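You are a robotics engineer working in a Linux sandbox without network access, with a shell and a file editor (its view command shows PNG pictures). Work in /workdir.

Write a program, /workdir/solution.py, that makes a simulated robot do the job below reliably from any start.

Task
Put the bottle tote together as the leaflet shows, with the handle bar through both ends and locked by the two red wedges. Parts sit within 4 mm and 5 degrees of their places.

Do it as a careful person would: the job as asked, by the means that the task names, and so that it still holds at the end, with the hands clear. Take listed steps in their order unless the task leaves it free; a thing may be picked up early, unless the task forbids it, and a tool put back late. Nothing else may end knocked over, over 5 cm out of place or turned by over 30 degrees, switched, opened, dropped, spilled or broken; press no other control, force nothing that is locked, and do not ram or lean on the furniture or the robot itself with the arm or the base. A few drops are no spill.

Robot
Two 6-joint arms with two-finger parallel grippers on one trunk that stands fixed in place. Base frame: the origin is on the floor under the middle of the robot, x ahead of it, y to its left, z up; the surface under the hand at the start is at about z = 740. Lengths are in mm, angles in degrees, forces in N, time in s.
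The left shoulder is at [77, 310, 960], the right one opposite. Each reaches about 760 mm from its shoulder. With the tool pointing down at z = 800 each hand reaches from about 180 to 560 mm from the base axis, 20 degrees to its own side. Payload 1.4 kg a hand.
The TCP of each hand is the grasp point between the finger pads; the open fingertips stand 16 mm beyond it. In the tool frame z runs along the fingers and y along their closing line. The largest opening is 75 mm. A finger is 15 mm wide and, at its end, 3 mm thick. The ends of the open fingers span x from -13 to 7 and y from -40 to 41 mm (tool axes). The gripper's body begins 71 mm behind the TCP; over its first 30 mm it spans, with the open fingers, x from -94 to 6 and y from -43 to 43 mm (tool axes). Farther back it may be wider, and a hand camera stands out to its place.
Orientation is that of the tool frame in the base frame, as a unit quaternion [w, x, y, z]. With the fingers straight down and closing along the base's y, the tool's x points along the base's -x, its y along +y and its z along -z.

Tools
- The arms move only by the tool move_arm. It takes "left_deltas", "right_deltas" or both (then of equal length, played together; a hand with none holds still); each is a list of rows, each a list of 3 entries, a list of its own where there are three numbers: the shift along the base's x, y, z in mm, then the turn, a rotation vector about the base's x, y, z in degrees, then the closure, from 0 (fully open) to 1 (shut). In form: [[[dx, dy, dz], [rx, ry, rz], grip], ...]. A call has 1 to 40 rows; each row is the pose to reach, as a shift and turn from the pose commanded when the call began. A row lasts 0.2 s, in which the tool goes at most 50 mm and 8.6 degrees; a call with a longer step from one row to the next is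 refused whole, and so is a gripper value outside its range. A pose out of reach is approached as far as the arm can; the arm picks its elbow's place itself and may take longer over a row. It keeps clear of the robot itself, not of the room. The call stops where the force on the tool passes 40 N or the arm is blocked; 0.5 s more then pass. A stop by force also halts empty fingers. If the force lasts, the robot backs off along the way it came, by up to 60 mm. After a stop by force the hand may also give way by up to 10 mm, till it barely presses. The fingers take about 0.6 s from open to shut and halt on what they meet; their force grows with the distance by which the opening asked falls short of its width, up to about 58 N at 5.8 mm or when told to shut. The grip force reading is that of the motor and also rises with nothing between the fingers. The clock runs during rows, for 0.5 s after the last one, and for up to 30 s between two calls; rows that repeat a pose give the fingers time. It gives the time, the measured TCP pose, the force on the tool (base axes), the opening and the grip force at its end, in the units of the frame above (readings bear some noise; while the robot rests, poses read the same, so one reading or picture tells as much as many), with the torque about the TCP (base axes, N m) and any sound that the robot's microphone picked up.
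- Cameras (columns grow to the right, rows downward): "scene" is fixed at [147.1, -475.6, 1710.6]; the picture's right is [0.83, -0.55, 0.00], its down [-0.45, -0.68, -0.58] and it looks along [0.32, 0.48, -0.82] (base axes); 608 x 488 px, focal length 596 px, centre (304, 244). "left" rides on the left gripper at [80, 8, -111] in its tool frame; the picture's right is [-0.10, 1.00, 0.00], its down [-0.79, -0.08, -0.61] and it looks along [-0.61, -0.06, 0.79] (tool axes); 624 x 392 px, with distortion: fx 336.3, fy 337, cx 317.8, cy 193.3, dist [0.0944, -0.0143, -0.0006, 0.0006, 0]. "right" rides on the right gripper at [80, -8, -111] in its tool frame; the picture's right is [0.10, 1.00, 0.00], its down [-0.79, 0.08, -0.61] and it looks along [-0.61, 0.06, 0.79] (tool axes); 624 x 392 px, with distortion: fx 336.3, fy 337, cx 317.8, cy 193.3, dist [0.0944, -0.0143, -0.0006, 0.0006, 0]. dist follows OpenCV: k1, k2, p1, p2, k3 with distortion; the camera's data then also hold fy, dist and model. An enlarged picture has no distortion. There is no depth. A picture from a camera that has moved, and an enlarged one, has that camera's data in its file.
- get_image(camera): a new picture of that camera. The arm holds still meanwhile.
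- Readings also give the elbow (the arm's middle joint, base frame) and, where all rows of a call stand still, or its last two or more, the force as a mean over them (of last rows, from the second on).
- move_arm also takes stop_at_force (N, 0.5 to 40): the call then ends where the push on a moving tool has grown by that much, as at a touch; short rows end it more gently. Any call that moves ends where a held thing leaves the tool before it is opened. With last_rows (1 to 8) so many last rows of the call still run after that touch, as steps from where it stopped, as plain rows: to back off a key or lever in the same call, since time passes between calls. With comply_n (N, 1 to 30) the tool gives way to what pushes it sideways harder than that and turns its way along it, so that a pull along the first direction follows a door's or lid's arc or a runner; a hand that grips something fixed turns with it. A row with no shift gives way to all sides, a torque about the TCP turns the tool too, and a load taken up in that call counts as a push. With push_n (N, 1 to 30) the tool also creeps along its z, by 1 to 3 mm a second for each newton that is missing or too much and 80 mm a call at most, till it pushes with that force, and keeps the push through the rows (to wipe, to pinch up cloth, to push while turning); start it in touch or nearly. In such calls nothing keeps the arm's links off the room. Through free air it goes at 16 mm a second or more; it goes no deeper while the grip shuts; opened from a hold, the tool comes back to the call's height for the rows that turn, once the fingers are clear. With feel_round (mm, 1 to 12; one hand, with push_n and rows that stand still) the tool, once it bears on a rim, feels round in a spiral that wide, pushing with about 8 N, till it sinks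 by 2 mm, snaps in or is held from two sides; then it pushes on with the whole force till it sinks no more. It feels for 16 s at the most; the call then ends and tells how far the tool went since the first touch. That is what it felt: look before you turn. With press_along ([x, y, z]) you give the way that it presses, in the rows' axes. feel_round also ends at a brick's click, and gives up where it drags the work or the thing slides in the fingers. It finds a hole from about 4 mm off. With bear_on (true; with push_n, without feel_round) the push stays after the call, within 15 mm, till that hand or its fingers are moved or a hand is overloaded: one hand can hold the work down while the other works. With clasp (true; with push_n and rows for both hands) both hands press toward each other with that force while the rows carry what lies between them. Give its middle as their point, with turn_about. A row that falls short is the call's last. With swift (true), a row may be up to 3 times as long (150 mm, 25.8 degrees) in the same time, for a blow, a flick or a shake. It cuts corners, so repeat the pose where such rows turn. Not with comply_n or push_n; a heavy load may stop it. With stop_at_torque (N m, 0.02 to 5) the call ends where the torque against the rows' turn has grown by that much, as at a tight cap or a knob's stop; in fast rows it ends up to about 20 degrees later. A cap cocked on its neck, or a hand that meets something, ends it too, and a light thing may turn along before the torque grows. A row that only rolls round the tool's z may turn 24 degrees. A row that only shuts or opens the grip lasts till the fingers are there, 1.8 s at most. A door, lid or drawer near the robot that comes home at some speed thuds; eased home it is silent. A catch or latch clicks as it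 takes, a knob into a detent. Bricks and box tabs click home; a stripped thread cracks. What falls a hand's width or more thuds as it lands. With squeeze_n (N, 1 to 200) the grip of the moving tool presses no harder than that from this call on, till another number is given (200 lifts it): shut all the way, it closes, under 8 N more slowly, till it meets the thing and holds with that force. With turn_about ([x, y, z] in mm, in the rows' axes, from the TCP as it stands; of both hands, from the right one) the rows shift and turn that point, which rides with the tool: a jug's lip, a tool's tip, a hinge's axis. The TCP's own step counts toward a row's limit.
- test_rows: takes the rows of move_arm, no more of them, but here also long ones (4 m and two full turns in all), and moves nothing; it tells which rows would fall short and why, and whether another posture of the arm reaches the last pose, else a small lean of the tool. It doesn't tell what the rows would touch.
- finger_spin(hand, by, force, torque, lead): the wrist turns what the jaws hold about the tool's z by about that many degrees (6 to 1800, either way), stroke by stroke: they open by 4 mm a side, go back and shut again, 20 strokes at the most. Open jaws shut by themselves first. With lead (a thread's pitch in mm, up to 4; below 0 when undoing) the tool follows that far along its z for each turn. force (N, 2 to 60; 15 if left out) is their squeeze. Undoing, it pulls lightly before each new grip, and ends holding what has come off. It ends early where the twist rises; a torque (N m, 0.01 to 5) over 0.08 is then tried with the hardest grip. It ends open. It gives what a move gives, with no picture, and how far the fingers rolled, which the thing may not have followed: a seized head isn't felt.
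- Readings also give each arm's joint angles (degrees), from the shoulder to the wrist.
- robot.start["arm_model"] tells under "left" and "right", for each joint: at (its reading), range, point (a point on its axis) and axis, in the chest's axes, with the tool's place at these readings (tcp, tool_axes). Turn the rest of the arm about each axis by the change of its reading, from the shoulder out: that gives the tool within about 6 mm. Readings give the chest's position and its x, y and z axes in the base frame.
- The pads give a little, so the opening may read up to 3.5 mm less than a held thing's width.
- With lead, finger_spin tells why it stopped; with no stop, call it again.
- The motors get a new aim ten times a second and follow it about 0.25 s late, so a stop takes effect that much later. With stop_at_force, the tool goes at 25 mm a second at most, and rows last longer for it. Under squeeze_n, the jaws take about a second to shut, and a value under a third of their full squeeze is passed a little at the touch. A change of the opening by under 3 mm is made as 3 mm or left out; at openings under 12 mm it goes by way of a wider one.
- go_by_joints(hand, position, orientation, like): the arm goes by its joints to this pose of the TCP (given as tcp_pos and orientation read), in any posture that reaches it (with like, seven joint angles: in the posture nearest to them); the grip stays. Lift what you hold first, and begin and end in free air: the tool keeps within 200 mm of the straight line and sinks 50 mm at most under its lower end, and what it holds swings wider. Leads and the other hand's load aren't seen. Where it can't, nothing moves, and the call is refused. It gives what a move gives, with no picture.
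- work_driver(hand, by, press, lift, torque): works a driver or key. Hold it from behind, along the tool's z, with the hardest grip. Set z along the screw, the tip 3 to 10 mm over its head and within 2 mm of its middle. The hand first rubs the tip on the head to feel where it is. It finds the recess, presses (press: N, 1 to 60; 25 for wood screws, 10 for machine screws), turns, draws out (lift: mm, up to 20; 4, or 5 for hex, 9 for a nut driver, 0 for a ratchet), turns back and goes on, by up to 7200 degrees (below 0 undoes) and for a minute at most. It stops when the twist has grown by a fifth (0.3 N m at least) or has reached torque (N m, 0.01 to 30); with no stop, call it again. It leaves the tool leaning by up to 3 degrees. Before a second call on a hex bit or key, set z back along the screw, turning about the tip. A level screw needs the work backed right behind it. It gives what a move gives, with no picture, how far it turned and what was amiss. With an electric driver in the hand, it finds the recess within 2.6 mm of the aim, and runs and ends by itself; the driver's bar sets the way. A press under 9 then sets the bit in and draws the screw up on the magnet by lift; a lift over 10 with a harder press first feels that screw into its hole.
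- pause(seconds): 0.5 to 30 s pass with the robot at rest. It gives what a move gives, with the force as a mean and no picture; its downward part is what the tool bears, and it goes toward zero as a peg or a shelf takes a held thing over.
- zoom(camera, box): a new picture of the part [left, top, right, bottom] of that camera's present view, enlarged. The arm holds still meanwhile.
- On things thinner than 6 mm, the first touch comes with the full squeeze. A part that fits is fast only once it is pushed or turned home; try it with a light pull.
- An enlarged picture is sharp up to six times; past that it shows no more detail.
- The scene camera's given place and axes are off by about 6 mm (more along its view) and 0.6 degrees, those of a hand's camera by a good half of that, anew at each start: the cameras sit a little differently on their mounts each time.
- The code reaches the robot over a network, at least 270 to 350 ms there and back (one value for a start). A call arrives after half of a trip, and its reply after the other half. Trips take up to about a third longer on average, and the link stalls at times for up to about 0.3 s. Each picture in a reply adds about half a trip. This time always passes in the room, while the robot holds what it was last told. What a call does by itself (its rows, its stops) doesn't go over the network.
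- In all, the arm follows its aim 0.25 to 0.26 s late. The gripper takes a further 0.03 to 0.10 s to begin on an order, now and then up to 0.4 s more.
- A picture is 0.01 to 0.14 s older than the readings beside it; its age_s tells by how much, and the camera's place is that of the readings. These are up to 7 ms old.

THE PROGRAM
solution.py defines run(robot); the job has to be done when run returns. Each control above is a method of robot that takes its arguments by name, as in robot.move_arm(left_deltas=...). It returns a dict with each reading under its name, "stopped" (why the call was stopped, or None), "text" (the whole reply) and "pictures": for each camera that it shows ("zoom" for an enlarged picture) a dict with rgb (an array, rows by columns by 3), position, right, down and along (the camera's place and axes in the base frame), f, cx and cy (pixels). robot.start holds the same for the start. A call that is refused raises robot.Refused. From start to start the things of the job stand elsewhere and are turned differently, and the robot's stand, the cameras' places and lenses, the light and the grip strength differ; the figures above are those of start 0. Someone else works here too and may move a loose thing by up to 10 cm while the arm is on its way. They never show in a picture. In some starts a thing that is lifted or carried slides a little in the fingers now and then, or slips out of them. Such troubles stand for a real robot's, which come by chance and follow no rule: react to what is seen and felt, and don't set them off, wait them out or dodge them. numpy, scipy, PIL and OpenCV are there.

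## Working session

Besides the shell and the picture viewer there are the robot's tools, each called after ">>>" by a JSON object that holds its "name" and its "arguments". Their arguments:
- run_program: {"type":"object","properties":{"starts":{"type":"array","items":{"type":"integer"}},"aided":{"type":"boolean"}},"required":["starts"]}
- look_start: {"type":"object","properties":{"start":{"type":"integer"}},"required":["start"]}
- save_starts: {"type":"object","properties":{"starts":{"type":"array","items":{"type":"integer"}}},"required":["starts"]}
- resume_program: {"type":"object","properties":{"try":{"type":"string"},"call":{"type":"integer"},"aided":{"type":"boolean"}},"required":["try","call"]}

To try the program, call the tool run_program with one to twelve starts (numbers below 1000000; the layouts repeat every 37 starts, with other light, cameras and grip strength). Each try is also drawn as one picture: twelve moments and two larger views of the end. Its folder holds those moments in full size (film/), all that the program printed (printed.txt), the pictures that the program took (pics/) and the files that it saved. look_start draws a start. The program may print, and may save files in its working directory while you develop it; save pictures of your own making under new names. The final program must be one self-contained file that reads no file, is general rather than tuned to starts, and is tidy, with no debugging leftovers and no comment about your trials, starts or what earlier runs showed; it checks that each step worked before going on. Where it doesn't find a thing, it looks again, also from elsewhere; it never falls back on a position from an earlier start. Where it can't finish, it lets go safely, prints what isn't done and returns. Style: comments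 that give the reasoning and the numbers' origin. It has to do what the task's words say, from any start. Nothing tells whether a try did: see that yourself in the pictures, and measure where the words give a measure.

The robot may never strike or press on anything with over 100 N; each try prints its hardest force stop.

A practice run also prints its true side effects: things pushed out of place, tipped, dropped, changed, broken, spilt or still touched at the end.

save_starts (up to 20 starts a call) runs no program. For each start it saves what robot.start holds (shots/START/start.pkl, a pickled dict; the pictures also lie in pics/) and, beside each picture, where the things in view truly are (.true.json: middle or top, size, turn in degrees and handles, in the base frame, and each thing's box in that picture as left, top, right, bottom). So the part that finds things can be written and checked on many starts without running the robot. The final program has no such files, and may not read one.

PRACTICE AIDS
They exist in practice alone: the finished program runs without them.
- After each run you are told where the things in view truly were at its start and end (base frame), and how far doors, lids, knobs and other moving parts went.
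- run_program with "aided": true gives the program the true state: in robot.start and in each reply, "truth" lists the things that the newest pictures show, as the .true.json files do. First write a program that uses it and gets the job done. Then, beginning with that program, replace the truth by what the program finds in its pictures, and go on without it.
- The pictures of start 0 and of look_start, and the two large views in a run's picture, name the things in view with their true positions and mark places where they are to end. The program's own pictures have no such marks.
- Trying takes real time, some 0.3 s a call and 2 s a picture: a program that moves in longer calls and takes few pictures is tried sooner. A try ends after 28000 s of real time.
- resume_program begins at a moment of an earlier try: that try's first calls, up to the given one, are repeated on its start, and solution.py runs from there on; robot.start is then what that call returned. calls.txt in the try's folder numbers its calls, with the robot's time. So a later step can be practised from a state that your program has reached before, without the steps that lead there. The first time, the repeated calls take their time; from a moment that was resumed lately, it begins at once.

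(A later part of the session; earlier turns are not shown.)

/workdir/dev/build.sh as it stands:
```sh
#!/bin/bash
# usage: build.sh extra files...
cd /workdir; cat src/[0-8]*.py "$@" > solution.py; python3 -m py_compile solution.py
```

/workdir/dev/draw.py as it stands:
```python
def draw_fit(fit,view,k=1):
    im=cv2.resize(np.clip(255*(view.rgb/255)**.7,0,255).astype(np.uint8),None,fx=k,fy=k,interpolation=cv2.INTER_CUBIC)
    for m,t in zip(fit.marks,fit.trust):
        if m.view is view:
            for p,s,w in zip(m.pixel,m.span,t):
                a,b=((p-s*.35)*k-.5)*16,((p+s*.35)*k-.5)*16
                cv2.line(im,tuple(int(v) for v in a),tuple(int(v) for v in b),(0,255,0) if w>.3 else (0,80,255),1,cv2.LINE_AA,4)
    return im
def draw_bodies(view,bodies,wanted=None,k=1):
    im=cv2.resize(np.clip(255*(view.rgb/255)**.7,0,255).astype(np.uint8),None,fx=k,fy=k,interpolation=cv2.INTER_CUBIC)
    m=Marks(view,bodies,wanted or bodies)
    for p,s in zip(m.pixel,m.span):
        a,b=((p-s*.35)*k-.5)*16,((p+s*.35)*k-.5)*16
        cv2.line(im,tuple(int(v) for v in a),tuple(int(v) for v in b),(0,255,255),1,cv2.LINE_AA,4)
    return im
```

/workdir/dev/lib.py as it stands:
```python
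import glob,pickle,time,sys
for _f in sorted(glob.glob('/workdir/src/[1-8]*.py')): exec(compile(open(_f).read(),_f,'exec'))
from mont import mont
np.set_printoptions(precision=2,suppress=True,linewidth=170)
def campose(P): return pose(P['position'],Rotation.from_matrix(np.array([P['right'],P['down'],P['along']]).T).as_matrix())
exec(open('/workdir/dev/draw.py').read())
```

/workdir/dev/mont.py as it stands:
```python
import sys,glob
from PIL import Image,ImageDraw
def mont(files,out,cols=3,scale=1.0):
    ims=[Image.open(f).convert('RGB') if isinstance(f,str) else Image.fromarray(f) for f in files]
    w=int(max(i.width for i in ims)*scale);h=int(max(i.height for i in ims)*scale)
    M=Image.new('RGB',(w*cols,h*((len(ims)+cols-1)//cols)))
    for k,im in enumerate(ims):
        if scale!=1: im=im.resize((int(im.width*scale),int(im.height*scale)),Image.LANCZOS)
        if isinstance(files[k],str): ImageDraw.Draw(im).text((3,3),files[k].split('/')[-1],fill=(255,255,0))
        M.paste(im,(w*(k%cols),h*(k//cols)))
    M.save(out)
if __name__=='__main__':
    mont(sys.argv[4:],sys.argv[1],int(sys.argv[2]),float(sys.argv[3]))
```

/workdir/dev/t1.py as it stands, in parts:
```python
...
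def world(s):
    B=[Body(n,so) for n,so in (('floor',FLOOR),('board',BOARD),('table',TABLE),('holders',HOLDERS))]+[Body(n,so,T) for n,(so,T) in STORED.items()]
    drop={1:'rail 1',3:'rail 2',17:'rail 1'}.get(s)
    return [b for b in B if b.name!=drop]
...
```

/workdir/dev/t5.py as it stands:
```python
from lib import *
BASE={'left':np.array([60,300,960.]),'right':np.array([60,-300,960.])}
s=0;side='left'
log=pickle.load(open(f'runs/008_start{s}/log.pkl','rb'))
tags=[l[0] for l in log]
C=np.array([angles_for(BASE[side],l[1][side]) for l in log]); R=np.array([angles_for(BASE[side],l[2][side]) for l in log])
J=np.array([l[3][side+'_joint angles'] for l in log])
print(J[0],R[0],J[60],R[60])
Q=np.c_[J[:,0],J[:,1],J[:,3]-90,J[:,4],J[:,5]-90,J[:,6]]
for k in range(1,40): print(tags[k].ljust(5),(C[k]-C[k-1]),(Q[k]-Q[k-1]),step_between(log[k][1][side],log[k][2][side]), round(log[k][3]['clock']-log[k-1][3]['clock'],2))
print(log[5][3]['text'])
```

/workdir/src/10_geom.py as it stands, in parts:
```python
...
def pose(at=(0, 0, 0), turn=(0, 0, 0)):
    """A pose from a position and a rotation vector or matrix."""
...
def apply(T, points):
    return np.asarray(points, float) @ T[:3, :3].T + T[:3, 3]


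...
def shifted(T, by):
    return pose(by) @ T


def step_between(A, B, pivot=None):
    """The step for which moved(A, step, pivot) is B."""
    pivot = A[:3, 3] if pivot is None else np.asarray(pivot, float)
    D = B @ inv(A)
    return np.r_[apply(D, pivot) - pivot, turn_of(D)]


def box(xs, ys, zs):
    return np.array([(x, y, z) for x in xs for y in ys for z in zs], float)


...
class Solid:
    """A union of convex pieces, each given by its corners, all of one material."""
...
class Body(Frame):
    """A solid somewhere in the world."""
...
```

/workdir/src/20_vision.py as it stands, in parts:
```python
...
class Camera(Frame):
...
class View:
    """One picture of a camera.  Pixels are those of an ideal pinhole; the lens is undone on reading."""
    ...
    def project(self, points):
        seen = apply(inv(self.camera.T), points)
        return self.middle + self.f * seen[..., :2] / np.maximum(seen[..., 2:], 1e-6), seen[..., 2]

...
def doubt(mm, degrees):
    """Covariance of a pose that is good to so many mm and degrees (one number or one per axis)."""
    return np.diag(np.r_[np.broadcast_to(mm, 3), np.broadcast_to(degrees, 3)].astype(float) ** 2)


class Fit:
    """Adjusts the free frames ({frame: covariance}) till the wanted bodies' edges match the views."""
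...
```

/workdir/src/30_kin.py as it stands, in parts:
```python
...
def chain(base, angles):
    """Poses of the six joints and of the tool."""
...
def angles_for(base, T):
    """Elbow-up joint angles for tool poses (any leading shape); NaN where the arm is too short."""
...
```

```bash
cd /workdir && echo $PYTHONPATH; python3 dev/t5.py
```

```text
[20.3 35.4  0.  55.9 79.3 93.2 19.8] [-20.32  35.42 -34.17  79.4    3.18 -19.83] [29.8 19.7  0.  91.3 68.  89.7 29.9] [-29.79  19.79   1.24  67.97  -0.35 -29.91]
pause [0. 0. 0. 0. 0. 0.] [0. 0. 0. 0. 0. 0.] [-0.4  -0.3   0.6  -0.2   0.13 -0.36] 3.0
step  [ 0.04  0.1   0.04 -0.31  0.22  0.11] [-0.2  0.   0.2 -0.4  0.3  0. ] [ 0.    0.57  0.18 -0.27  0.03  0.02] 1.1
step  [-0.05 -0.15  0.18  0.05 -0.19 -0.48] [ 0.2 -0.1  0.   0.  -0.1  0.5] [ 0.73  0.02  0.17 -0.06 -0.11 -0.14] 1.0
step  [-0.05 -0.12  0.05  0.15  1.27 -0.64] [ 0.1  0.2 -0.2  0.4  1.1  0.4] [ 0.05 -0.49 -0.5  -0.17  0.16 -0.26] 1.0
step  [ 0.07 -0.72 -0.43 -0.08 -1.22 -0.05] [-0.1 -0.6 -0.3  0.  -0.7  0.1] [ 0.43  1.29 -2.06  0.37  0.3  -0.15] 1.4
step  [ 0.09  0.    0.12 -0.24  0.21  0.07] [ 0.  -0.2  0.1 -0.4  0.   0.1] [ 0.56  0.18 -0.63  0.09  0.03 -0.22] 1.0
step  [-0.15  0.13  0.23 -0.96  0.13  0.8 ] [ 0.   0.1  0.  -0.8  0.  -0.6] [ 0.53  0.39  0.63 -0.16 -0.06  0.21] 1.3
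step  [-0.01 -0.    0.08  0.14 -0.42 -0.27] [ 0.1  0.   0.2 -0.1 -0.3  0.1] [ 0.91  0.01  0.26 -0.03 -0.18  0.01] 1.0
step  [ 0.16 -0.   -0.17  1.35 -2.7  -0.13] [-0.1  0.  -0.2  1.5 -2.5  0.1] [ 0.47  0.47 -0.07  0.26 -0.04 -0.1 ] 1.1
step  [ 0.14  0.1  -0.11 -0.37  0.61  0.01] [ 0.   0.1  0.1 -0.4  0.4  0.2] [-0.62 -1.65 -0.84  0.04  0.19 -0.19] 1.3
step  [ 0.04 -0.08  0.08  0.38 -0.22 -0.55] [-0.2  0.   0.1  0.1 -0.4  0.4] [ 0.92 -1.17 -1.07 -0.07 -0.04 -0.19] 1.1
pause [0. 0. 0. 0. 0. 0.] [0.  0.  0.  0.  0.1 0. ] [ 1.12 -0.87 -0.87 -0.07 -0.04 -0.19] 2.8
step  [-0.12  0.21 -0.13  0.16  0.06 -0.43] [ 0.2  0.2 -0.4  0.6  0.1  0.4] [-0.16 -0.61 -0.15  0.07  0.2  -0.26] 1.1
step  [-0.02  0.1  -0.05 -0.07  0.26  0.18] [-0.1  0.   0.   0.   0.   0. ] [-0.66 -0.66  0.6  -0.32  0.2  -0.01] 1.1
step  [-0.36  0.08 -0.63 -0.01  0.68 -0.05] [ 0.3  0.1 -0.6 -0.1  0.9  0. ] [-0.12  0.04  0.04 -0.02  0.06  0.04] 1.2
step  [-0.02  0.    0.08 -0.03  0.2  -0.9 ] [ 0.   0.   0.1 -0.1 -0.1  0.4] [-0.05  0.3   0.54 -0.21  0.17 -0.53] 1.0
step  [-0.26  0.89  0.31 -0.69 -0.39  0.22] [ 0.4  0.7  0.1 -0.5  0.   0.3] [ 0.09  0.01  2.19  0.05 -0.09 -0.1 ] 1.1
step  [-0.16  0.1   0.04  0.17 -0.15  0.59] [ 0.   0.2  0.2  0.  -0.1 -0.6] [ 0.78  0.94  1.44  0.02 -0.2   0.09] 1.2
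step  [-0.24 -0.13  0.17 -0.36 -0.03 -0.23] [ 0.3  0.  -0.2  0.1  0.1  0.1] [-0.16  1.38  1.24  0.33  0.09  0.01] 1.0
step  [ 0.29 -0.13 -0.03 -0.35 -0.2  -0.64] [-0.2  0.   0.2 -0.6 -0.4  0.3] [-0.11  0.38 -0.19  0.2   0.25 -0.46] 1.0
step  [ 0.09  0.01 -0.16  0.26 -0.04 -0.1 ] [ 0.  -0.4  0.7 -0.5  0.   0.3] [ 0.01 -0.19 -1.34  0.08  0.02 -0.43] 1.1
step  [ 0.22 -0.13  0.12 -0.15  0.1   0.32] [-0.2  0.   0.   0.   0.  -0.1] [-0.48 -0.97 -1.82  0.08  0.22 -0.12] 1.1
pause [0. 0. 0. 0. 0. 0.] [0. 0. 0. 0. 0. 0.] [-0.38 -0.87 -1.72  0.08  0.22 -0.12] 2.8
step  [-0.5   0.36 -1.04 -1.17  0.18 -1.48] [ 0.3  0.4 -1.6 -0.7  0.1  1.3] [ 0.11  0.57  1.23 -0.1  -0.01 -0.24] 1.1
step  [ 0.43 -0.13 -0.    0.36  0.11 -0.17] [-0.3  0.2 -0.5  0.7  0.1  0.4] [-0.38 -1.03  0.71 -0.1   0.29 -0.16] 1.1
step  [ 0.15 -0.44 -0.75 -0.15 -0.94  1.47] [ 0.  -0.6  0.4 -0.9 -0.7 -1.4] [-0.54 -0.84 -3.48  0.18  0.3  -0.1 ] 1.1
step  [-0.17 -0.36  0.04 -0.44 -0.67  0.33] [ 0.  -0.1 -0.7  0.1 -0.5 -0.2] [-0.34  0.13 -2.24  0.32  0.44  0.25] 1.0
step  [-0.05 -0.07  0.09  0.14 -0.12  0.13] [ 0.  -0.2  0.4 -0.3  0.  -0.3] [ 0.89  0.75 -2.43  0.39  0.14  0.12] 1.0
step  [-0.6  -0.52  0.02 -0.47  1.36  1.5 ] [ 0.5 -0.1 -0.7  0.2  0.7 -1.4] [ 0.48 -0.02 -2.9  -0.07  0.75  0.23] 1.4
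step  [-1.3   0.22 -0.53  0.9  -1.44 -0.57] [ 1.3 -0.3 -0.4  0.6 -0.9  0.4] [ 1.07  1.19  0.33  0.38 -0.06  0.08] 1.5
step  [-0.04  0.15  0.22  0.34  0.15  0.27] [ 0.   0.2  0.4  0.3 -0.3 -0.3] [ 0.93  0.48 -0.15 -0.05  0.18  0.07] 1.4
step  [ 0.19  0.75  0.58 -1.36  0.77  0.94] [ 0.   0.1  0.9 -1.6  0.6 -0.9] [-0.48 -1.2   2.74 -0.53 -0.28 -0.11] 1.4
step  [ 0.46 -0.21  0.27  0.27  1.08 -0.02] [-0.4  0.1  0.4  0.2  1.1 -0.2] [-0.84 -1.67 -0.01 -0.17  0.04 -0.33] 1.4
pause [0. 0. 0. 0. 0. 0.] [-0.2  0.   0.   0.1  0.1  0.1] [-0.24 -0.37  0.09 -0.2   0.05 -0.11] 2.9
step  [ 0.53  0.46  0.02 -0.13 -0.14 -2.05] [-0.2  0.4 -0.2  0.1  0.1  2. ] [-1.1  -1.45  1.31  0.01 -0.03 -0.45] 1.4
step  [ 1.28 -0.99  0.43  1.32  0.56  1.55] [-1.3 -0.4  0.6  1.   0.6 -1.2] [-0.08 -1.71 -3.64  0.12  0.45  0.01] 1.4
step  [ 0.25 -0.18  0.33  0.17 -0.02  0.05] [-0.3 -0.1  0.1  0.1 -0.1 -0.3] [ 1.12 -1.7  -2.61  0.02  0.15 -0.19] 1.5
step  [ 0.23  0.94 -0.27  2.18  0.28 -0.22] [-0.2  0.7 -0.7  2.7  0.2  0.3] [ 0.29 -1.57  1.04 -0.09  0.1  -0.14] 1.4
step  [ 0.29  0.4   0.32  0.15 -0.21  0.06] [-0.4  0.   0.9 -0.4 -0.1 -0.3] [ 0.57 -0.9   0.97 -0.08 -0.32 -0.33] 1.5
clock: 13.3
left_tcp_pos: [451.4, 150.4, 989.9]
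left_orientation: [0.095, -0.008, 0.995, -0.001]
left_force: [-3.1, 0.5, -1.6]
left_torque: [-0.02, -0.02, 0.04]
left_opening: 74.9
left_grasp_force: 0.1
left_joint angles: [20.3, 34.9, 0.0, 55.6, 79.3, 93.8, 20.8]
left_elbow: [220.1, 240.9, 1176.0]
right_tcp_pos: [476.1, -197.3, 894.9]
right_orientation: [-0.016, -0.661, 0.75, -0.011]
right_force: [0.7, -1.0, 0.9]
right_torque: [-0.01, 0.02, 0.04]
right_opening: 74.9
right_grasp_force: 0.0
right_joint angles: [19.9, 43.0, 0.0, 65.2, 73.0, 91.8, -62.9]
right_elbow: [248.0, -231.9, 1152.8]
left joints allow a turn about the tool's z of: [140.0, -100.0]
right joints allow a turn about the tool's z of: [190.0, -50.0]
chest position: [-0.1, -0.1, 960.1]
chest axes: [[1.0, 0.0, 0.0], [0.0, 1.0, 0.0], [0.0, 0.0, 1.0]]
```

```bash
cd /workdir && cat > dev/exp4.py <<'E'
import pickle
DOWN=np.diag([-1.,1,-1])
def run(robot):
    st=dict(robot.start); log=[]
    BASE={'left':np.array([60,300,960.]),'right':np.array([60,-300,960.])}
    def read(s):
        q=st[s+'_orientation']; return pose(st[s+'_tcp_pos'],Rotation.from_quat([q[1],q[2],q[3],q[0]]).as_matrix())
    cmd={s:read(s) for s in BASE}
    def note(tag,r):
        st.update(r); log.append((tag,dict(cmd),{s:read(s) for s in BASE},{k:v for k,v in r.items() if k not in('pictures','truth')}))
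    def send(paths,tag,**kw):
        for s,P in paths.items():
            kw[s+'_deltas']=[[list(x[:3]),list(x[3:]),0] for x in (step_between(cmd[s],p) for p in P)]; cmd[s]=P[-1]
        r=robot.move_arm(**kw); note(tag,r)
        if r['stopped'] or 'reach' in r['text']: print(r['text'][:300])
    def go(Q,n,tag):
        send({s:[chain(BASE[s],angles_for(BASE[s],cmd[s])*(1-k/n)+Q[s]*k/n)[-1] for k in range(1,n+1)] for s in Q},tag)
    def step(d,n,tag,**kw): send({s:[shifted(cmd[s],np.array(d,float)*k/n) for k in range(1,n+1)] for s in BASE},tag,**kw)
    goal={'left':pose((450,150,985),pose(turn=(0,-10,0))[:3,:3]@DOWN),'right':pose((480,-200,900),pose(turn=(0,0,80))[:3,:3]@DOWN)}
    go({s:angles_for(BASE[s],goal[s]) for s in BASE},25,'big')
    note('pause',robot.pause(seconds=2))
    for k in range(5): step((0,0,0),1,'zero1')
    for k in range(3): step((0,0,0),8,'zero8')
    for k in range(10): step((.1,0,0),1,'x.1')
    for k in range(12): step((0,.3,0),1,'y.3')
    for k in range(12): step((0,0,-.3),1,'z-.3')
    for k in range(10): step((0,0,-2),1,'z-2')
    for k in range(5):
        step((0,0,10),2,'up'); step((0,0,-10),2,'down')
    for k in range(5):
        step((0,0,10),2,'up'); step((0,0,-10),12,'down slow')
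    for k in range(4):
        step((0,0,10),2,'up'); step((0,0,-10),4,'down force',stop_at_force=10)
    pickle.dump(log,open('log.pkl','wb'))
E
dev/build.sh dev/exp4.py
```

```text
(no output)
```

>>> {"name": "run_program", "arguments": {"starts": [0], "aided": true}}

```text
start 0: the program ran to its end; ended at 115 s after 82 calls; force stops 0; side effects: none; picture: runs/009_start0/film.png
truly, at the start (base frame, mm): tote end middle [460.0, 320.0, 849.0], turned 0.0 degrees; tote end middle [460.0, 255.0, 849.0], turned 0.0 degrees; long divider middle [505.0, -280.0, 793.0], turned -90.0 degrees; short divider middle [450.0, 190.0, 789.0], turned 0.0 degrees; side rail middle [395.0, -280.0, 775.0], turned -90.0 degrees; side rail middle [450.0, -280.0, 775.0], turned -90.0 degrees; handle bar middle [640.0, -280.0, 778.0], turned -90.0 degrees; tusk wedge middle [405.0, 385.0, 790.0], turned 0.0 degrees; tusk wedge middle [475.0, 385.0, 790.0], turned 0.0 degrees
truly, at the end (base frame, mm): tote end middle [460.0, 320.0, 849.0], turned 0.0 degrees; tote end middle [460.0, 255.0, 849.0], turned 0.0 degrees; long divider middle [505.0, -280.0, 793.0], turned -90.0 degrees; short divider middle [450.0, 190.0, 789.0], turned 0.0 degrees; side rail middle [395.0, -280.0, 775.0], turned -90.0 degrees; side rail middle [450.0, -280.0, 775.0], turned -90.0 degrees; handle bar middle [640.0, -280.0, 778.0], turned -90.0 degrees; tusk wedge middle [405.0, 385.0, 790.0], turned 0.0 degrees; tusk wedge middle [475.0, 385.0, 790.0], turned 0.0 degrees; tote floor middle [475.0, 0.0, 764.0], turned -90.0 degrees; tote board middle [520.0, 0.0, 764.0], turned -90.0 degrees; yellow scrap pan middle [740.0, -270.0, 754.0], turned -90.0 degrees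; tote leaflet middle [788.0, 92.0, 873.0], turned -87.0 degrees
```

```bash
cd /workdir && cat > dev/t5.py <<'E'
from lib import *
BASE={'left':np.array([60,300,960.]),'right':np.array([60,-300,960.])}
log=pickle.load(open(sorted(glob.glob('runs/*_start0/log.pkl'))[-1],'rb'))
np.set_printoptions(precision=1)
for l in log: print(l[0].ljust(10),*[step_between(l[1][s],l[2][s]) for s in BASE],np.array(l[3]['left_joint angles'])[[0,1,3,4,5,6]])
E
python3 dev/t5.py
```

```text
big        [-0.4  0.1 -0.  -0.3  0.2 -0.1] [-0.8 -1.5  0.5  0.2 -0.  -0.6] [20.2 35.5 55.9 79.4 93.1 19.8]
pause      [-0.5 -0.1  0.2 -0.3  0.2 -0.3] [-0.7 -1.5  0.7  0.1 -0.1 -0.6] [20.2 35.4 55.9 79.4 93.1 19.8]
zero1      [-0.5 -0.1  0.2 -0.3  0.2 -0.3] [-0.7 -1.5  0.7  0.1 -0.1 -0.6] [20.2 35.4 55.9 79.4 93.1 19.8]
zero1      [-0.5 -0.1  0.2 -0.3  0.2 -0.3] [-0.7 -1.5  0.7  0.1 -0.1 -0.6] [20.2 35.4 55.9 79.4 93.1 19.8]
zero1      [-0.5 -0.1  0.2 -0.3  0.2 -0.3] [-0.7 -1.5  0.7  0.1 -0.1 -0.6] [20.2 35.4 55.9 79.4 93.1 19.8]
zero1      [-0.5 -0.1  0.2 -0.3  0.2 -0.3] [-0.7 -1.5  0.7  0.1 -0.1 -0.6] [20.2 35.4 55.9 79.4 93.1 19.8]
zero1      [-0.5 -0.1  0.1 -0.3  0.2 -0.3] [-0.7 -1.4  0.7  0.1 -0.1 -0.6] [20.2 35.4 55.9 79.4 93.1 19.8]
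zero8      [-0.6 -0.2  0.1 -0.3  0.2 -0.3] [-0.6 -1.4  0.7  0.1 -0.1 -0.6] [20.2 35.4 55.9 79.4 93.1 19.8]
zero8      [-0.6 -0.2  0.1 -0.3  0.2 -0.3] [-0.6 -1.4  0.7  0.1 -0.1 -0.6] [20.3 35.4 55.9 79.4 93.1 19.8]
zero8      [-0.6 -0.2  0.1 -0.3  0.2 -0.3] [-0.5 -1.3  0.7  0.1 -0.1 -0.6] [20.3 35.4 55.9 79.4 93.1 19.8]
x.1        [ 0.2 -0.5  1.1 -0.3  0.1 -0.3] [-0.6 -1.3  0.7  0.1 -0.1 -0.6] [20.3 35.6 55.3 79.7 93.1 19.8]
x.1        [ 0.2 -0.2  0.9 -0.3  0.1 -0.1] [-0.7 -1.3  0.7  0.1 -0.1 -0.6] [20.2 35.7 55.3 79.7 93.1 19.8]
x.1        [ 0.1 -0.2  0.9 -0.3  0.1 -0.1] [-0.8 -1.3  0.7  0.1 -0.1 -0.6] [20.2 35.7 55.3 79.7 93.1 19.8]
x.1        [-0.  -0.2  0.8 -0.3  0.1 -0.1] [-0.9 -1.3  0.7  0.1 -0.1 -0.6] [20.2 35.7 55.3 79.7 93.1 19.8]
x.1        [-0.1 -0.2  0.8 -0.3  0.1 -0.1] [-1.  -1.2  0.7  0.1 -0.1 -0.6] [20.2 35.7 55.3 79.7 93.1 19.8]
x.1        [-0.2 -0.2  0.8 -0.3  0.1 -0.1] [-1.1 -1.2  0.7  0.1 -0.1 -0.6] [20.2 35.7 55.3 79.7 93.1 19.8]
x.1        [-0.3 -0.2  0.8 -0.3  0.2 -0.1] [-1.2 -1.2  0.7  0.1 -0.1 -0.6] [20.2 35.7 55.3 79.7 93.1 19.8]
x.1        [-0.4 -0.3  0.8 -0.3  0.2 -0.1] [-1.2 -1.2  0.7  0.1 -0.1 -0.6] [20.2 35.7 55.3 79.7 93.1 19.8]
x.1        [-0.5 -0.3  0.8 -0.3  0.2 -0.1] [-1.3 -1.2  0.7  0.1 -0.1 -0.6] [20.2 35.7 55.3 79.7 93.1 19.8]
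x.1        [-0.6 -0.3  0.8 -0.3  0.2 -0.1] [-0.5 -1.1  1.1  0.1 -0.2 -0.4] [20.2 35.7 55.3 79.7 93.1 19.8]
y.3        [-0.7 -0.6  0.7 -0.3  0.2 -0.1] [-0.  -1.3  2.   0.1 -0.3 -0.4] [20.2 35.7 55.3 79.7 93.1 19.8]
y.3        [-0.7 -0.9  0.7 -0.3  0.2 -0.1] [-0.1 -1.1  2.   0.1 -0.3 -0.3] [20.2 35.7 55.3 79.7 93.1 19.8]
y.3        [-0.6 -0.9  0.7 -0.3  0.2 -0.1] [-0.2 -0.9  1.9  0.1 -0.3 -0.3] [20.2 35.7 55.3 79.7 93.1 19.8]
y.3        [-0.6 -1.2  0.7 -0.3  0.2 -0.1] [-0.2 -1.3  1.9  0.1 -0.3 -0.3] [20.2 35.7 55.3 79.7 93.1 19.8]
y.3        [-0.4 -1.   0.9 -0.3  0.2 -0.1] [-0.2 -1.5  1.9  0.1 -0.3 -0.3] [20.1 35.7 55.3 79.7 93.1 19.8]
y.3        [-0.4 -1.4  0.9 -0.3  0.2 -0.1] [-0.2 -1.7  1.9  0.1 -0.3 -0.3] [20.2 35.7 55.3 79.7 93.1 19.8]
y.3        [-0.2 -1.2  0.9 -0.3  0.2 -0. ] [ 0.6 -0.4  1.4  0.1 -0.3 -0.2] [20.1 35.7 55.3 79.7 93.1 19.8]
y.3        [-0.2 -1.6  0.9 -0.3  0.2 -0. ] [ 0.6 -0.7  1.5  0.1 -0.3 -0.2] [20.1 35.7 55.3 79.7 93.1 19.8]
y.3        [-0.2 -1.8  0.9 -0.3  0.2 -0. ] [ 0.6 -1.   1.5  0.1 -0.3 -0.2] [20.1 35.7 55.3 79.7 93.1 19.8]
y.3        [-0.1 -1.7  0.5 -0.3  0.2 -0. ] [ 0.6 -1.3  1.5  0.1 -0.3 -0.2] [20.  35.7 55.4 79.6 93.1 19.7]
y.3        [-0.1 -2.   0.4 -0.2  0.2 -0. ] [ 0.2 -0.5  1.7  0.1 -0.3 -0.2] [20.  35.7 55.4 79.6 93.1 19.7]
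y.3        [-0.2 -2.3  0.4 -0.2  0.2 -0. ] [ 0.2 -0.8  1.7  0.1 -0.3 -0.2] [20.  35.7 55.4 79.6 93.1 19.7]
z-.3       [-0.2 -2.3  0.7 -0.2  0.2 -0. ] [ 0.5 -0.8  1.8  0.1 -0.3 -0.2] [20.  35.7 55.4 79.6 93.1 19.7]
z-.3       [-0.2 -1.6 -0.1 -0.2  0.4 -0. ] [ 0.4 -0.8  2.   0.1 -0.3 -0.2] [20.  35.7 55.7 79.4 93.1 19.7]
z-.3       [-0.2 -1.6  0.1 -0.2  0.4 -0. ] [ 0.4 -0.8  2.3  0.1 -0.3 -0.2] [20.  35.7 55.7 79.5 93.1 19.7]
z-.3       [-0.3 -1.9  0.4 -0.2  0.4 -0.1] [ 0.4 -0.8  2.6  0.1 -0.3 -0.2] [20.  35.7 55.7 79.5 93.1 19.7]
z-.3       [ 0.3 -1.7  0.3 -0.2  0.4 -0. ] [ 0.3 -1.   2.2  0.1 -0.3 -0.2] [19.9 35.7 55.8 79.3 93.1 19.6]
z-.3       [ 0.3 -1.7  0.6 -0.2  0.4 -0. ] [-0.1 -0.5  2.1  0.2 -0.3 -0.2] [20.  35.7 55.8 79.3 93.1 19.6]
z-.3       [ 0.3 -1.7  0.9 -0.2  0.4 -0. ] [ 0.2 -0.6  2.3  0.1 -0.3 -0.2] [19.9 35.7 55.8 79.3 93.1 19.6]
z-.3       [-0.9 -1.7 -1.2 -0.1  0.5 -0.1] [-0.  -0.8  2.   0.2 -0.3 -0.2] [20.  35.6 56.4 79.  93.1 19.6]
z-.3       [-0.8 -1.3 -1.  -0.1  0.5 -0.1] [-0.1 -0.8  2.3  0.2 -0.3 -0.2] [19.9 35.6 56.4 79.  93.1 19.6]
z-.3       [-0.8 -1.3 -0.7 -0.1  0.5 -0.1] [-0.5 -0.9  1.2  0.1 -0.2 -0.2] [19.9 35.6 56.4 79.  93.1 19.6]
z-.3       [-0.6 -1.4 -1.6 -0.1  0.6 -0.1] [-0.5 -0.9  1.4  0.1 -0.1 -0.1] [20.  35.6 56.8 78.7 93.1 19.6]
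z-.3       [-0.6 -1.4 -1.3 -0.1  0.6 -0.1] [-0.5 -0.9  1.7  0.1 -0.1 -0.1] [20.  35.6 56.8 78.7 93.1 19.6]
z-2        [-0.3 -1.6 -1.5 -0.1  0.6 -0.1] [ 0.4 -0.8  2.8  0.1 -0.3 -0.1] [20.  35.6 57.3 78.2 93.1 19.6]
z-2        [-0.2 -1.1 -1.4 -0.1  0.6 -0.1] [ 0.4 -1.   2.9  0.1 -0.3 -0.1] [19.9 35.4 58.  77.7 93.1 19.6]
z-2        [-0.3 -1.6 -1.5 -0.1  0.6 -0.1] [-0.2 -1.7  1.9  0.1 -0.2 -0.3] [20.  35.4 58.5 77.2 93.1 19.6]
z-2        [ 0.3 -1.2 -1.7  0.   0.2 -0.1] [ 0.6 -0.9  2.8  0.2 -0.4 -0.2] [20.  35.1 59.6 76.2 93.3 19.6]
z-2        [-0.6 -0.6 -1.8  0.   0.4 -0.1] [ 0.4 -1.   3.6  0.1 -0.3 -0.2] [19.9 34.8 60.5 75.7 93.3 19.6]
z-2        [-0.2 -1.  -2.   0.   0.2 -0.1] [-0.3 -0.7  2.1  0.1 -0.1 -0.1] [19.9 34.8 60.9 75.1 93.3 19.6]
z-2        [ 0.1 -1.2 -1.9  0.   0.2 -0.1] [ 1.1 -0.1  3.6  0.2 -0.4 -0.2] [19.9 34.8 61.4 74.7 93.3 19.6]
z-2        [ 0.3 -1.2 -2.1  0.   0.4 -0.1] [-0.  -0.5  2.3  0.1 -0.3 -0.2] [20.  34.8 61.9 74.2 93.3 19.6]
z-2        [-0.7 -0.8 -1.8  0.   0.2 -0.1] [ 0.6 -0.   3.3  0.1 -0.3 -0.1] [19.9 34.4 62.9 73.6 93.3 19.6]
z-2        [-0.8 -1.2 -1.9  0.   0.4 -0.1] [ 0.4 -0.1  3.3  0.3 -0.4 -0.2] [20.  34.5 63.3 73.2 93.3 19.6]
up         [-0.4 -1.8  0.6 -0.2 -0.1 -0.2] [-1.  -1.  -1.4  0.   0.2 -0.2] [20.1 34.5 60.5 75.5 93.3 19.6]
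down       [-0.2 -1.1 -0.9  0.   0.2 -0.1] [ 0.4 -0.2  3.1  0.2 -0.3 -0.1] [20.  34.4 63.2 73.2 93.3 19.6]
up         [ 0.5 -0.9  1.1 -0.2 -0.2 -0. ] [-0.5 -0.4 -0.9  0.1  0.1 -0.1] [19.9 34.5 60.3 75.5 93.3 19.6]
down       [ 0.2 -0.9 -0.5 -0.1  0.2 -0.1] [-0.5 -0.5  1.9  0.1 -0.1 -0.1] [19.9 34.5 63.  73.3 93.3 19.6]
up         [-0.2 -1.  -1.  -0.1  0.  -0.1] [ 0.6 -0.2 -0.1  0.1 -0.1 -0.1] [19.9 34.5 60.8 75.3 93.3 19.6]
down       [-0.  -1.1 -0.6 -0.1  0.1 -0.1] [ 0.6 -0.2  2.9  0.1 -0.2 -0.1] [20.  34.4 63.1 73.1 93.3 19.6]
up         [-0.1 -0.6  0.6 -0.2 -0.1 -0. ] [-0.  -0.6 -0.9  0.  -0.  -0.2] [19.9 34.4 60.5 75.5 93.3 19.6]
down       [-0.6 -2.2 -1.   0.   0.2 -0.2] [ 1.1 -0.4  2.7  0.1 -0.3 -0.2] [20.1 34.4 63.2 73.2 93.3 19.6]
up         [-0.3 -1.   0.3 -0.1 -0.1 -0.1] [-1.1 -1.  -2.1 -0.1  0.2 -0.1] [19.9 34.4 60.6 75.5 93.3 19.6]
down       [ 0.3 -2.5  0.7 -0.1  0.  -0.2] [-0.1 -0.9  1.5  0.1 -0.1 -0.2] [20.1 34.4 62.8 73.3 93.3 19.6]
up         [-0.2 -0.9 -0.3 -0.1  0.  -0.1] [-0.  -0.1 -0.4  0.2 -0.  -0.1] [19.9 34.5 60.6 75.4 93.3 19.6]
down slow  [ 0.1 -1.  -0.9 -0.1  0.2 -0.1] [-0.   0.1  2.1  0.1 -0.1 -0.1] [19.9 34.4 63.1 73.2 93.3 19.6]
up         [-0.4 -0.7 -0.7 -0.1  0.  -0. ] [-0.6 -0.8 -1.9  0.   0.2 -0.1] [19.9 34.5 60.7 75.4 93.3 19.6]
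down slow  [-0.  -1.1 -0.3 -0.1  0.2 -0.1] [-0.4 -0.4  1.4  0.  -0.  -0.1] [19.9 34.4 63.1 73.3 93.3 19.6]
up         [-0.5 -0.9 -0.5 -0.1  0.  -0.1] [-1.3 -0.7 -2.5 -0.1  0.2 -0.1] [20.  34.4 60.8 75.4 93.3 19.6]
down slow  [ 0.4 -1.   0.3 -0.1  0.1 -0.1] [ 0.5 -0.3  1.5  0.1 -0.1 -0.1] [19.9 34.4 62.9 73.3 93.3 19.6]
up         [-0.5 -0.7 -0.6 -0.1  0.  -0. ] [-0.1 -0.5 -2.2  0.   0.2 -0.1] [19.9 34.4 60.8 75.3 93.3 19.6]
down slow  [ 0.4 -0.2 -0.5  0.   0.2 -0. ] [-0.3 -1.7  0.7  0.   0.2 -0.3] [19.8 34.4 63.1 73.2 93.3 19.6]
up         [-0.1 -0.5  0.6 -0.1 -0.1 -0. ] [-0.5  0.5 -1.5  0.1  0.1  0. ] [19.9 34.4 60.5 75.5 93.3 19.6]
down slow  [ 0.1 -0.5 -0.7  0.   0.2 -0. ] [-0.3 -0.3  2.1  0.2 -0.  -0.1] [19.9 34.4 63.2 73.2 93.3 19.6]
up         [ 0.2 -0.6  0.3 -0.2 -0.2 -0. ] [-0.7 -1.5 -1.9  0.   0.3 -0.2] [19.9 34.4 60.6 75.4 93.3 19.6]
down force [-0.2 -0.6 -0.7  0.   0.2 -0. ] [-0.  -0.4  1.5  0.1 -0.1 -0.1] [19.9 34.4 63.2 73.2 93.3 19.6]
up         [-0.  -0.5  0.1 -0.1 -0.1 -0. ] [-1.2 -0.4 -2.7 -0.1  0.2 -0.1] [19.9 34.4 60.6 75.4 93.3 19.6]
down force [-0.1 -0.7 -0.9  0.   0.2 -0.1] [ 0.7 -0.7  2.   0.2 -0.3 -0.2] [19.9 34.4 63.2 73.2 93.3 19.6]
up         [-0.2 -0.6 -1.  -0.1  0.  -0. ] [-0.4 -0.5 -1.7  0.   0.2 -0.1] [19.9 34.4 60.9 75.3 93.3 19.6]
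down force [-0.2 -0.8 -0.4  0.   0.1 -0.1] [ 0.6  0.3  2.6  0.1 -0.2 -0.1] [19.9 34.3 63.2 73.2 93.3 19.6]
up         [-0.9 -0.6 -1.  -0.1  0.  -0.1] [-0.2  0.3 -0.9  0.   0.2 -0.1] [20.  34.3 61.  75.2 93.3 19.6]
down force [-0.2 -1.5 -0.3  0.   0.2 -0.1] [ 0.7  0.5  3.   0.1 -0.2 -0.1] [20.  34.4 63.1 73.2 93.3 19.6]
```

```bash
cd /workdir && cat > dev/t6.py <<'E'
from lib import *
from t1 import world
ims=[]
O={2:(475,50),3:(525,50),12:(475,0),7:(475,0),13:(475,100),18:(525,100),14:(475,50),8:(475,0),6:(475,0)}
for s in (2,3,12,7,13,18):
    st=pickle.load(open(f'shots/{s}/start.pkl','rb')); P=st['pictures']['scene']; o=np.array([*O[s],755])
    cam=Camera('scene',shifted(campose(P),-o)); v=View(cam,P); B=world(0)
    f=Fit([v],B,{cam:doubt(8,.7)})
    ped=Body('p',Solid([box((-135,135),(-420,420),(600,905)),box((-95,-35),(-30,30),(905,1600))],'robot'),pose(-o))
    leaf=Body('l',Solid([np.array([(x,y,z) for x,z in ((245,-15),(385,-15),(385,251)) for y in (-95,305)],float)],'robot'))
    pan=Body('n',Solid([box((215,315),(-340,-200),(-15,13))],'robot'))
    tab=Body('t',Solid([box((-330,430),(-600,600),(-45,-15))],'robot'))
    im=cv2.resize(P['rgb'],None,fx=1.1,fy=1.1)
    for b,c in ((ped,(255,0,0)),(leaf,(0,255,255)),(pan,(0,255,255)),(tab,(255,255,0))):
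        for e in b.solid.edges:
            px,d=v.project(apply(b.T,np.linspace(e[0],e[1],20)))
            px=px[d>50]
            if len(px)>1: cv2.polylines(im,[(px*1.1).astype(np.int32)],False,c,1)
    ims.append(im)
mont(ims,'/tmp/a.png',3)
E
python3 dev/t6.py
```

```text
(no output)
```

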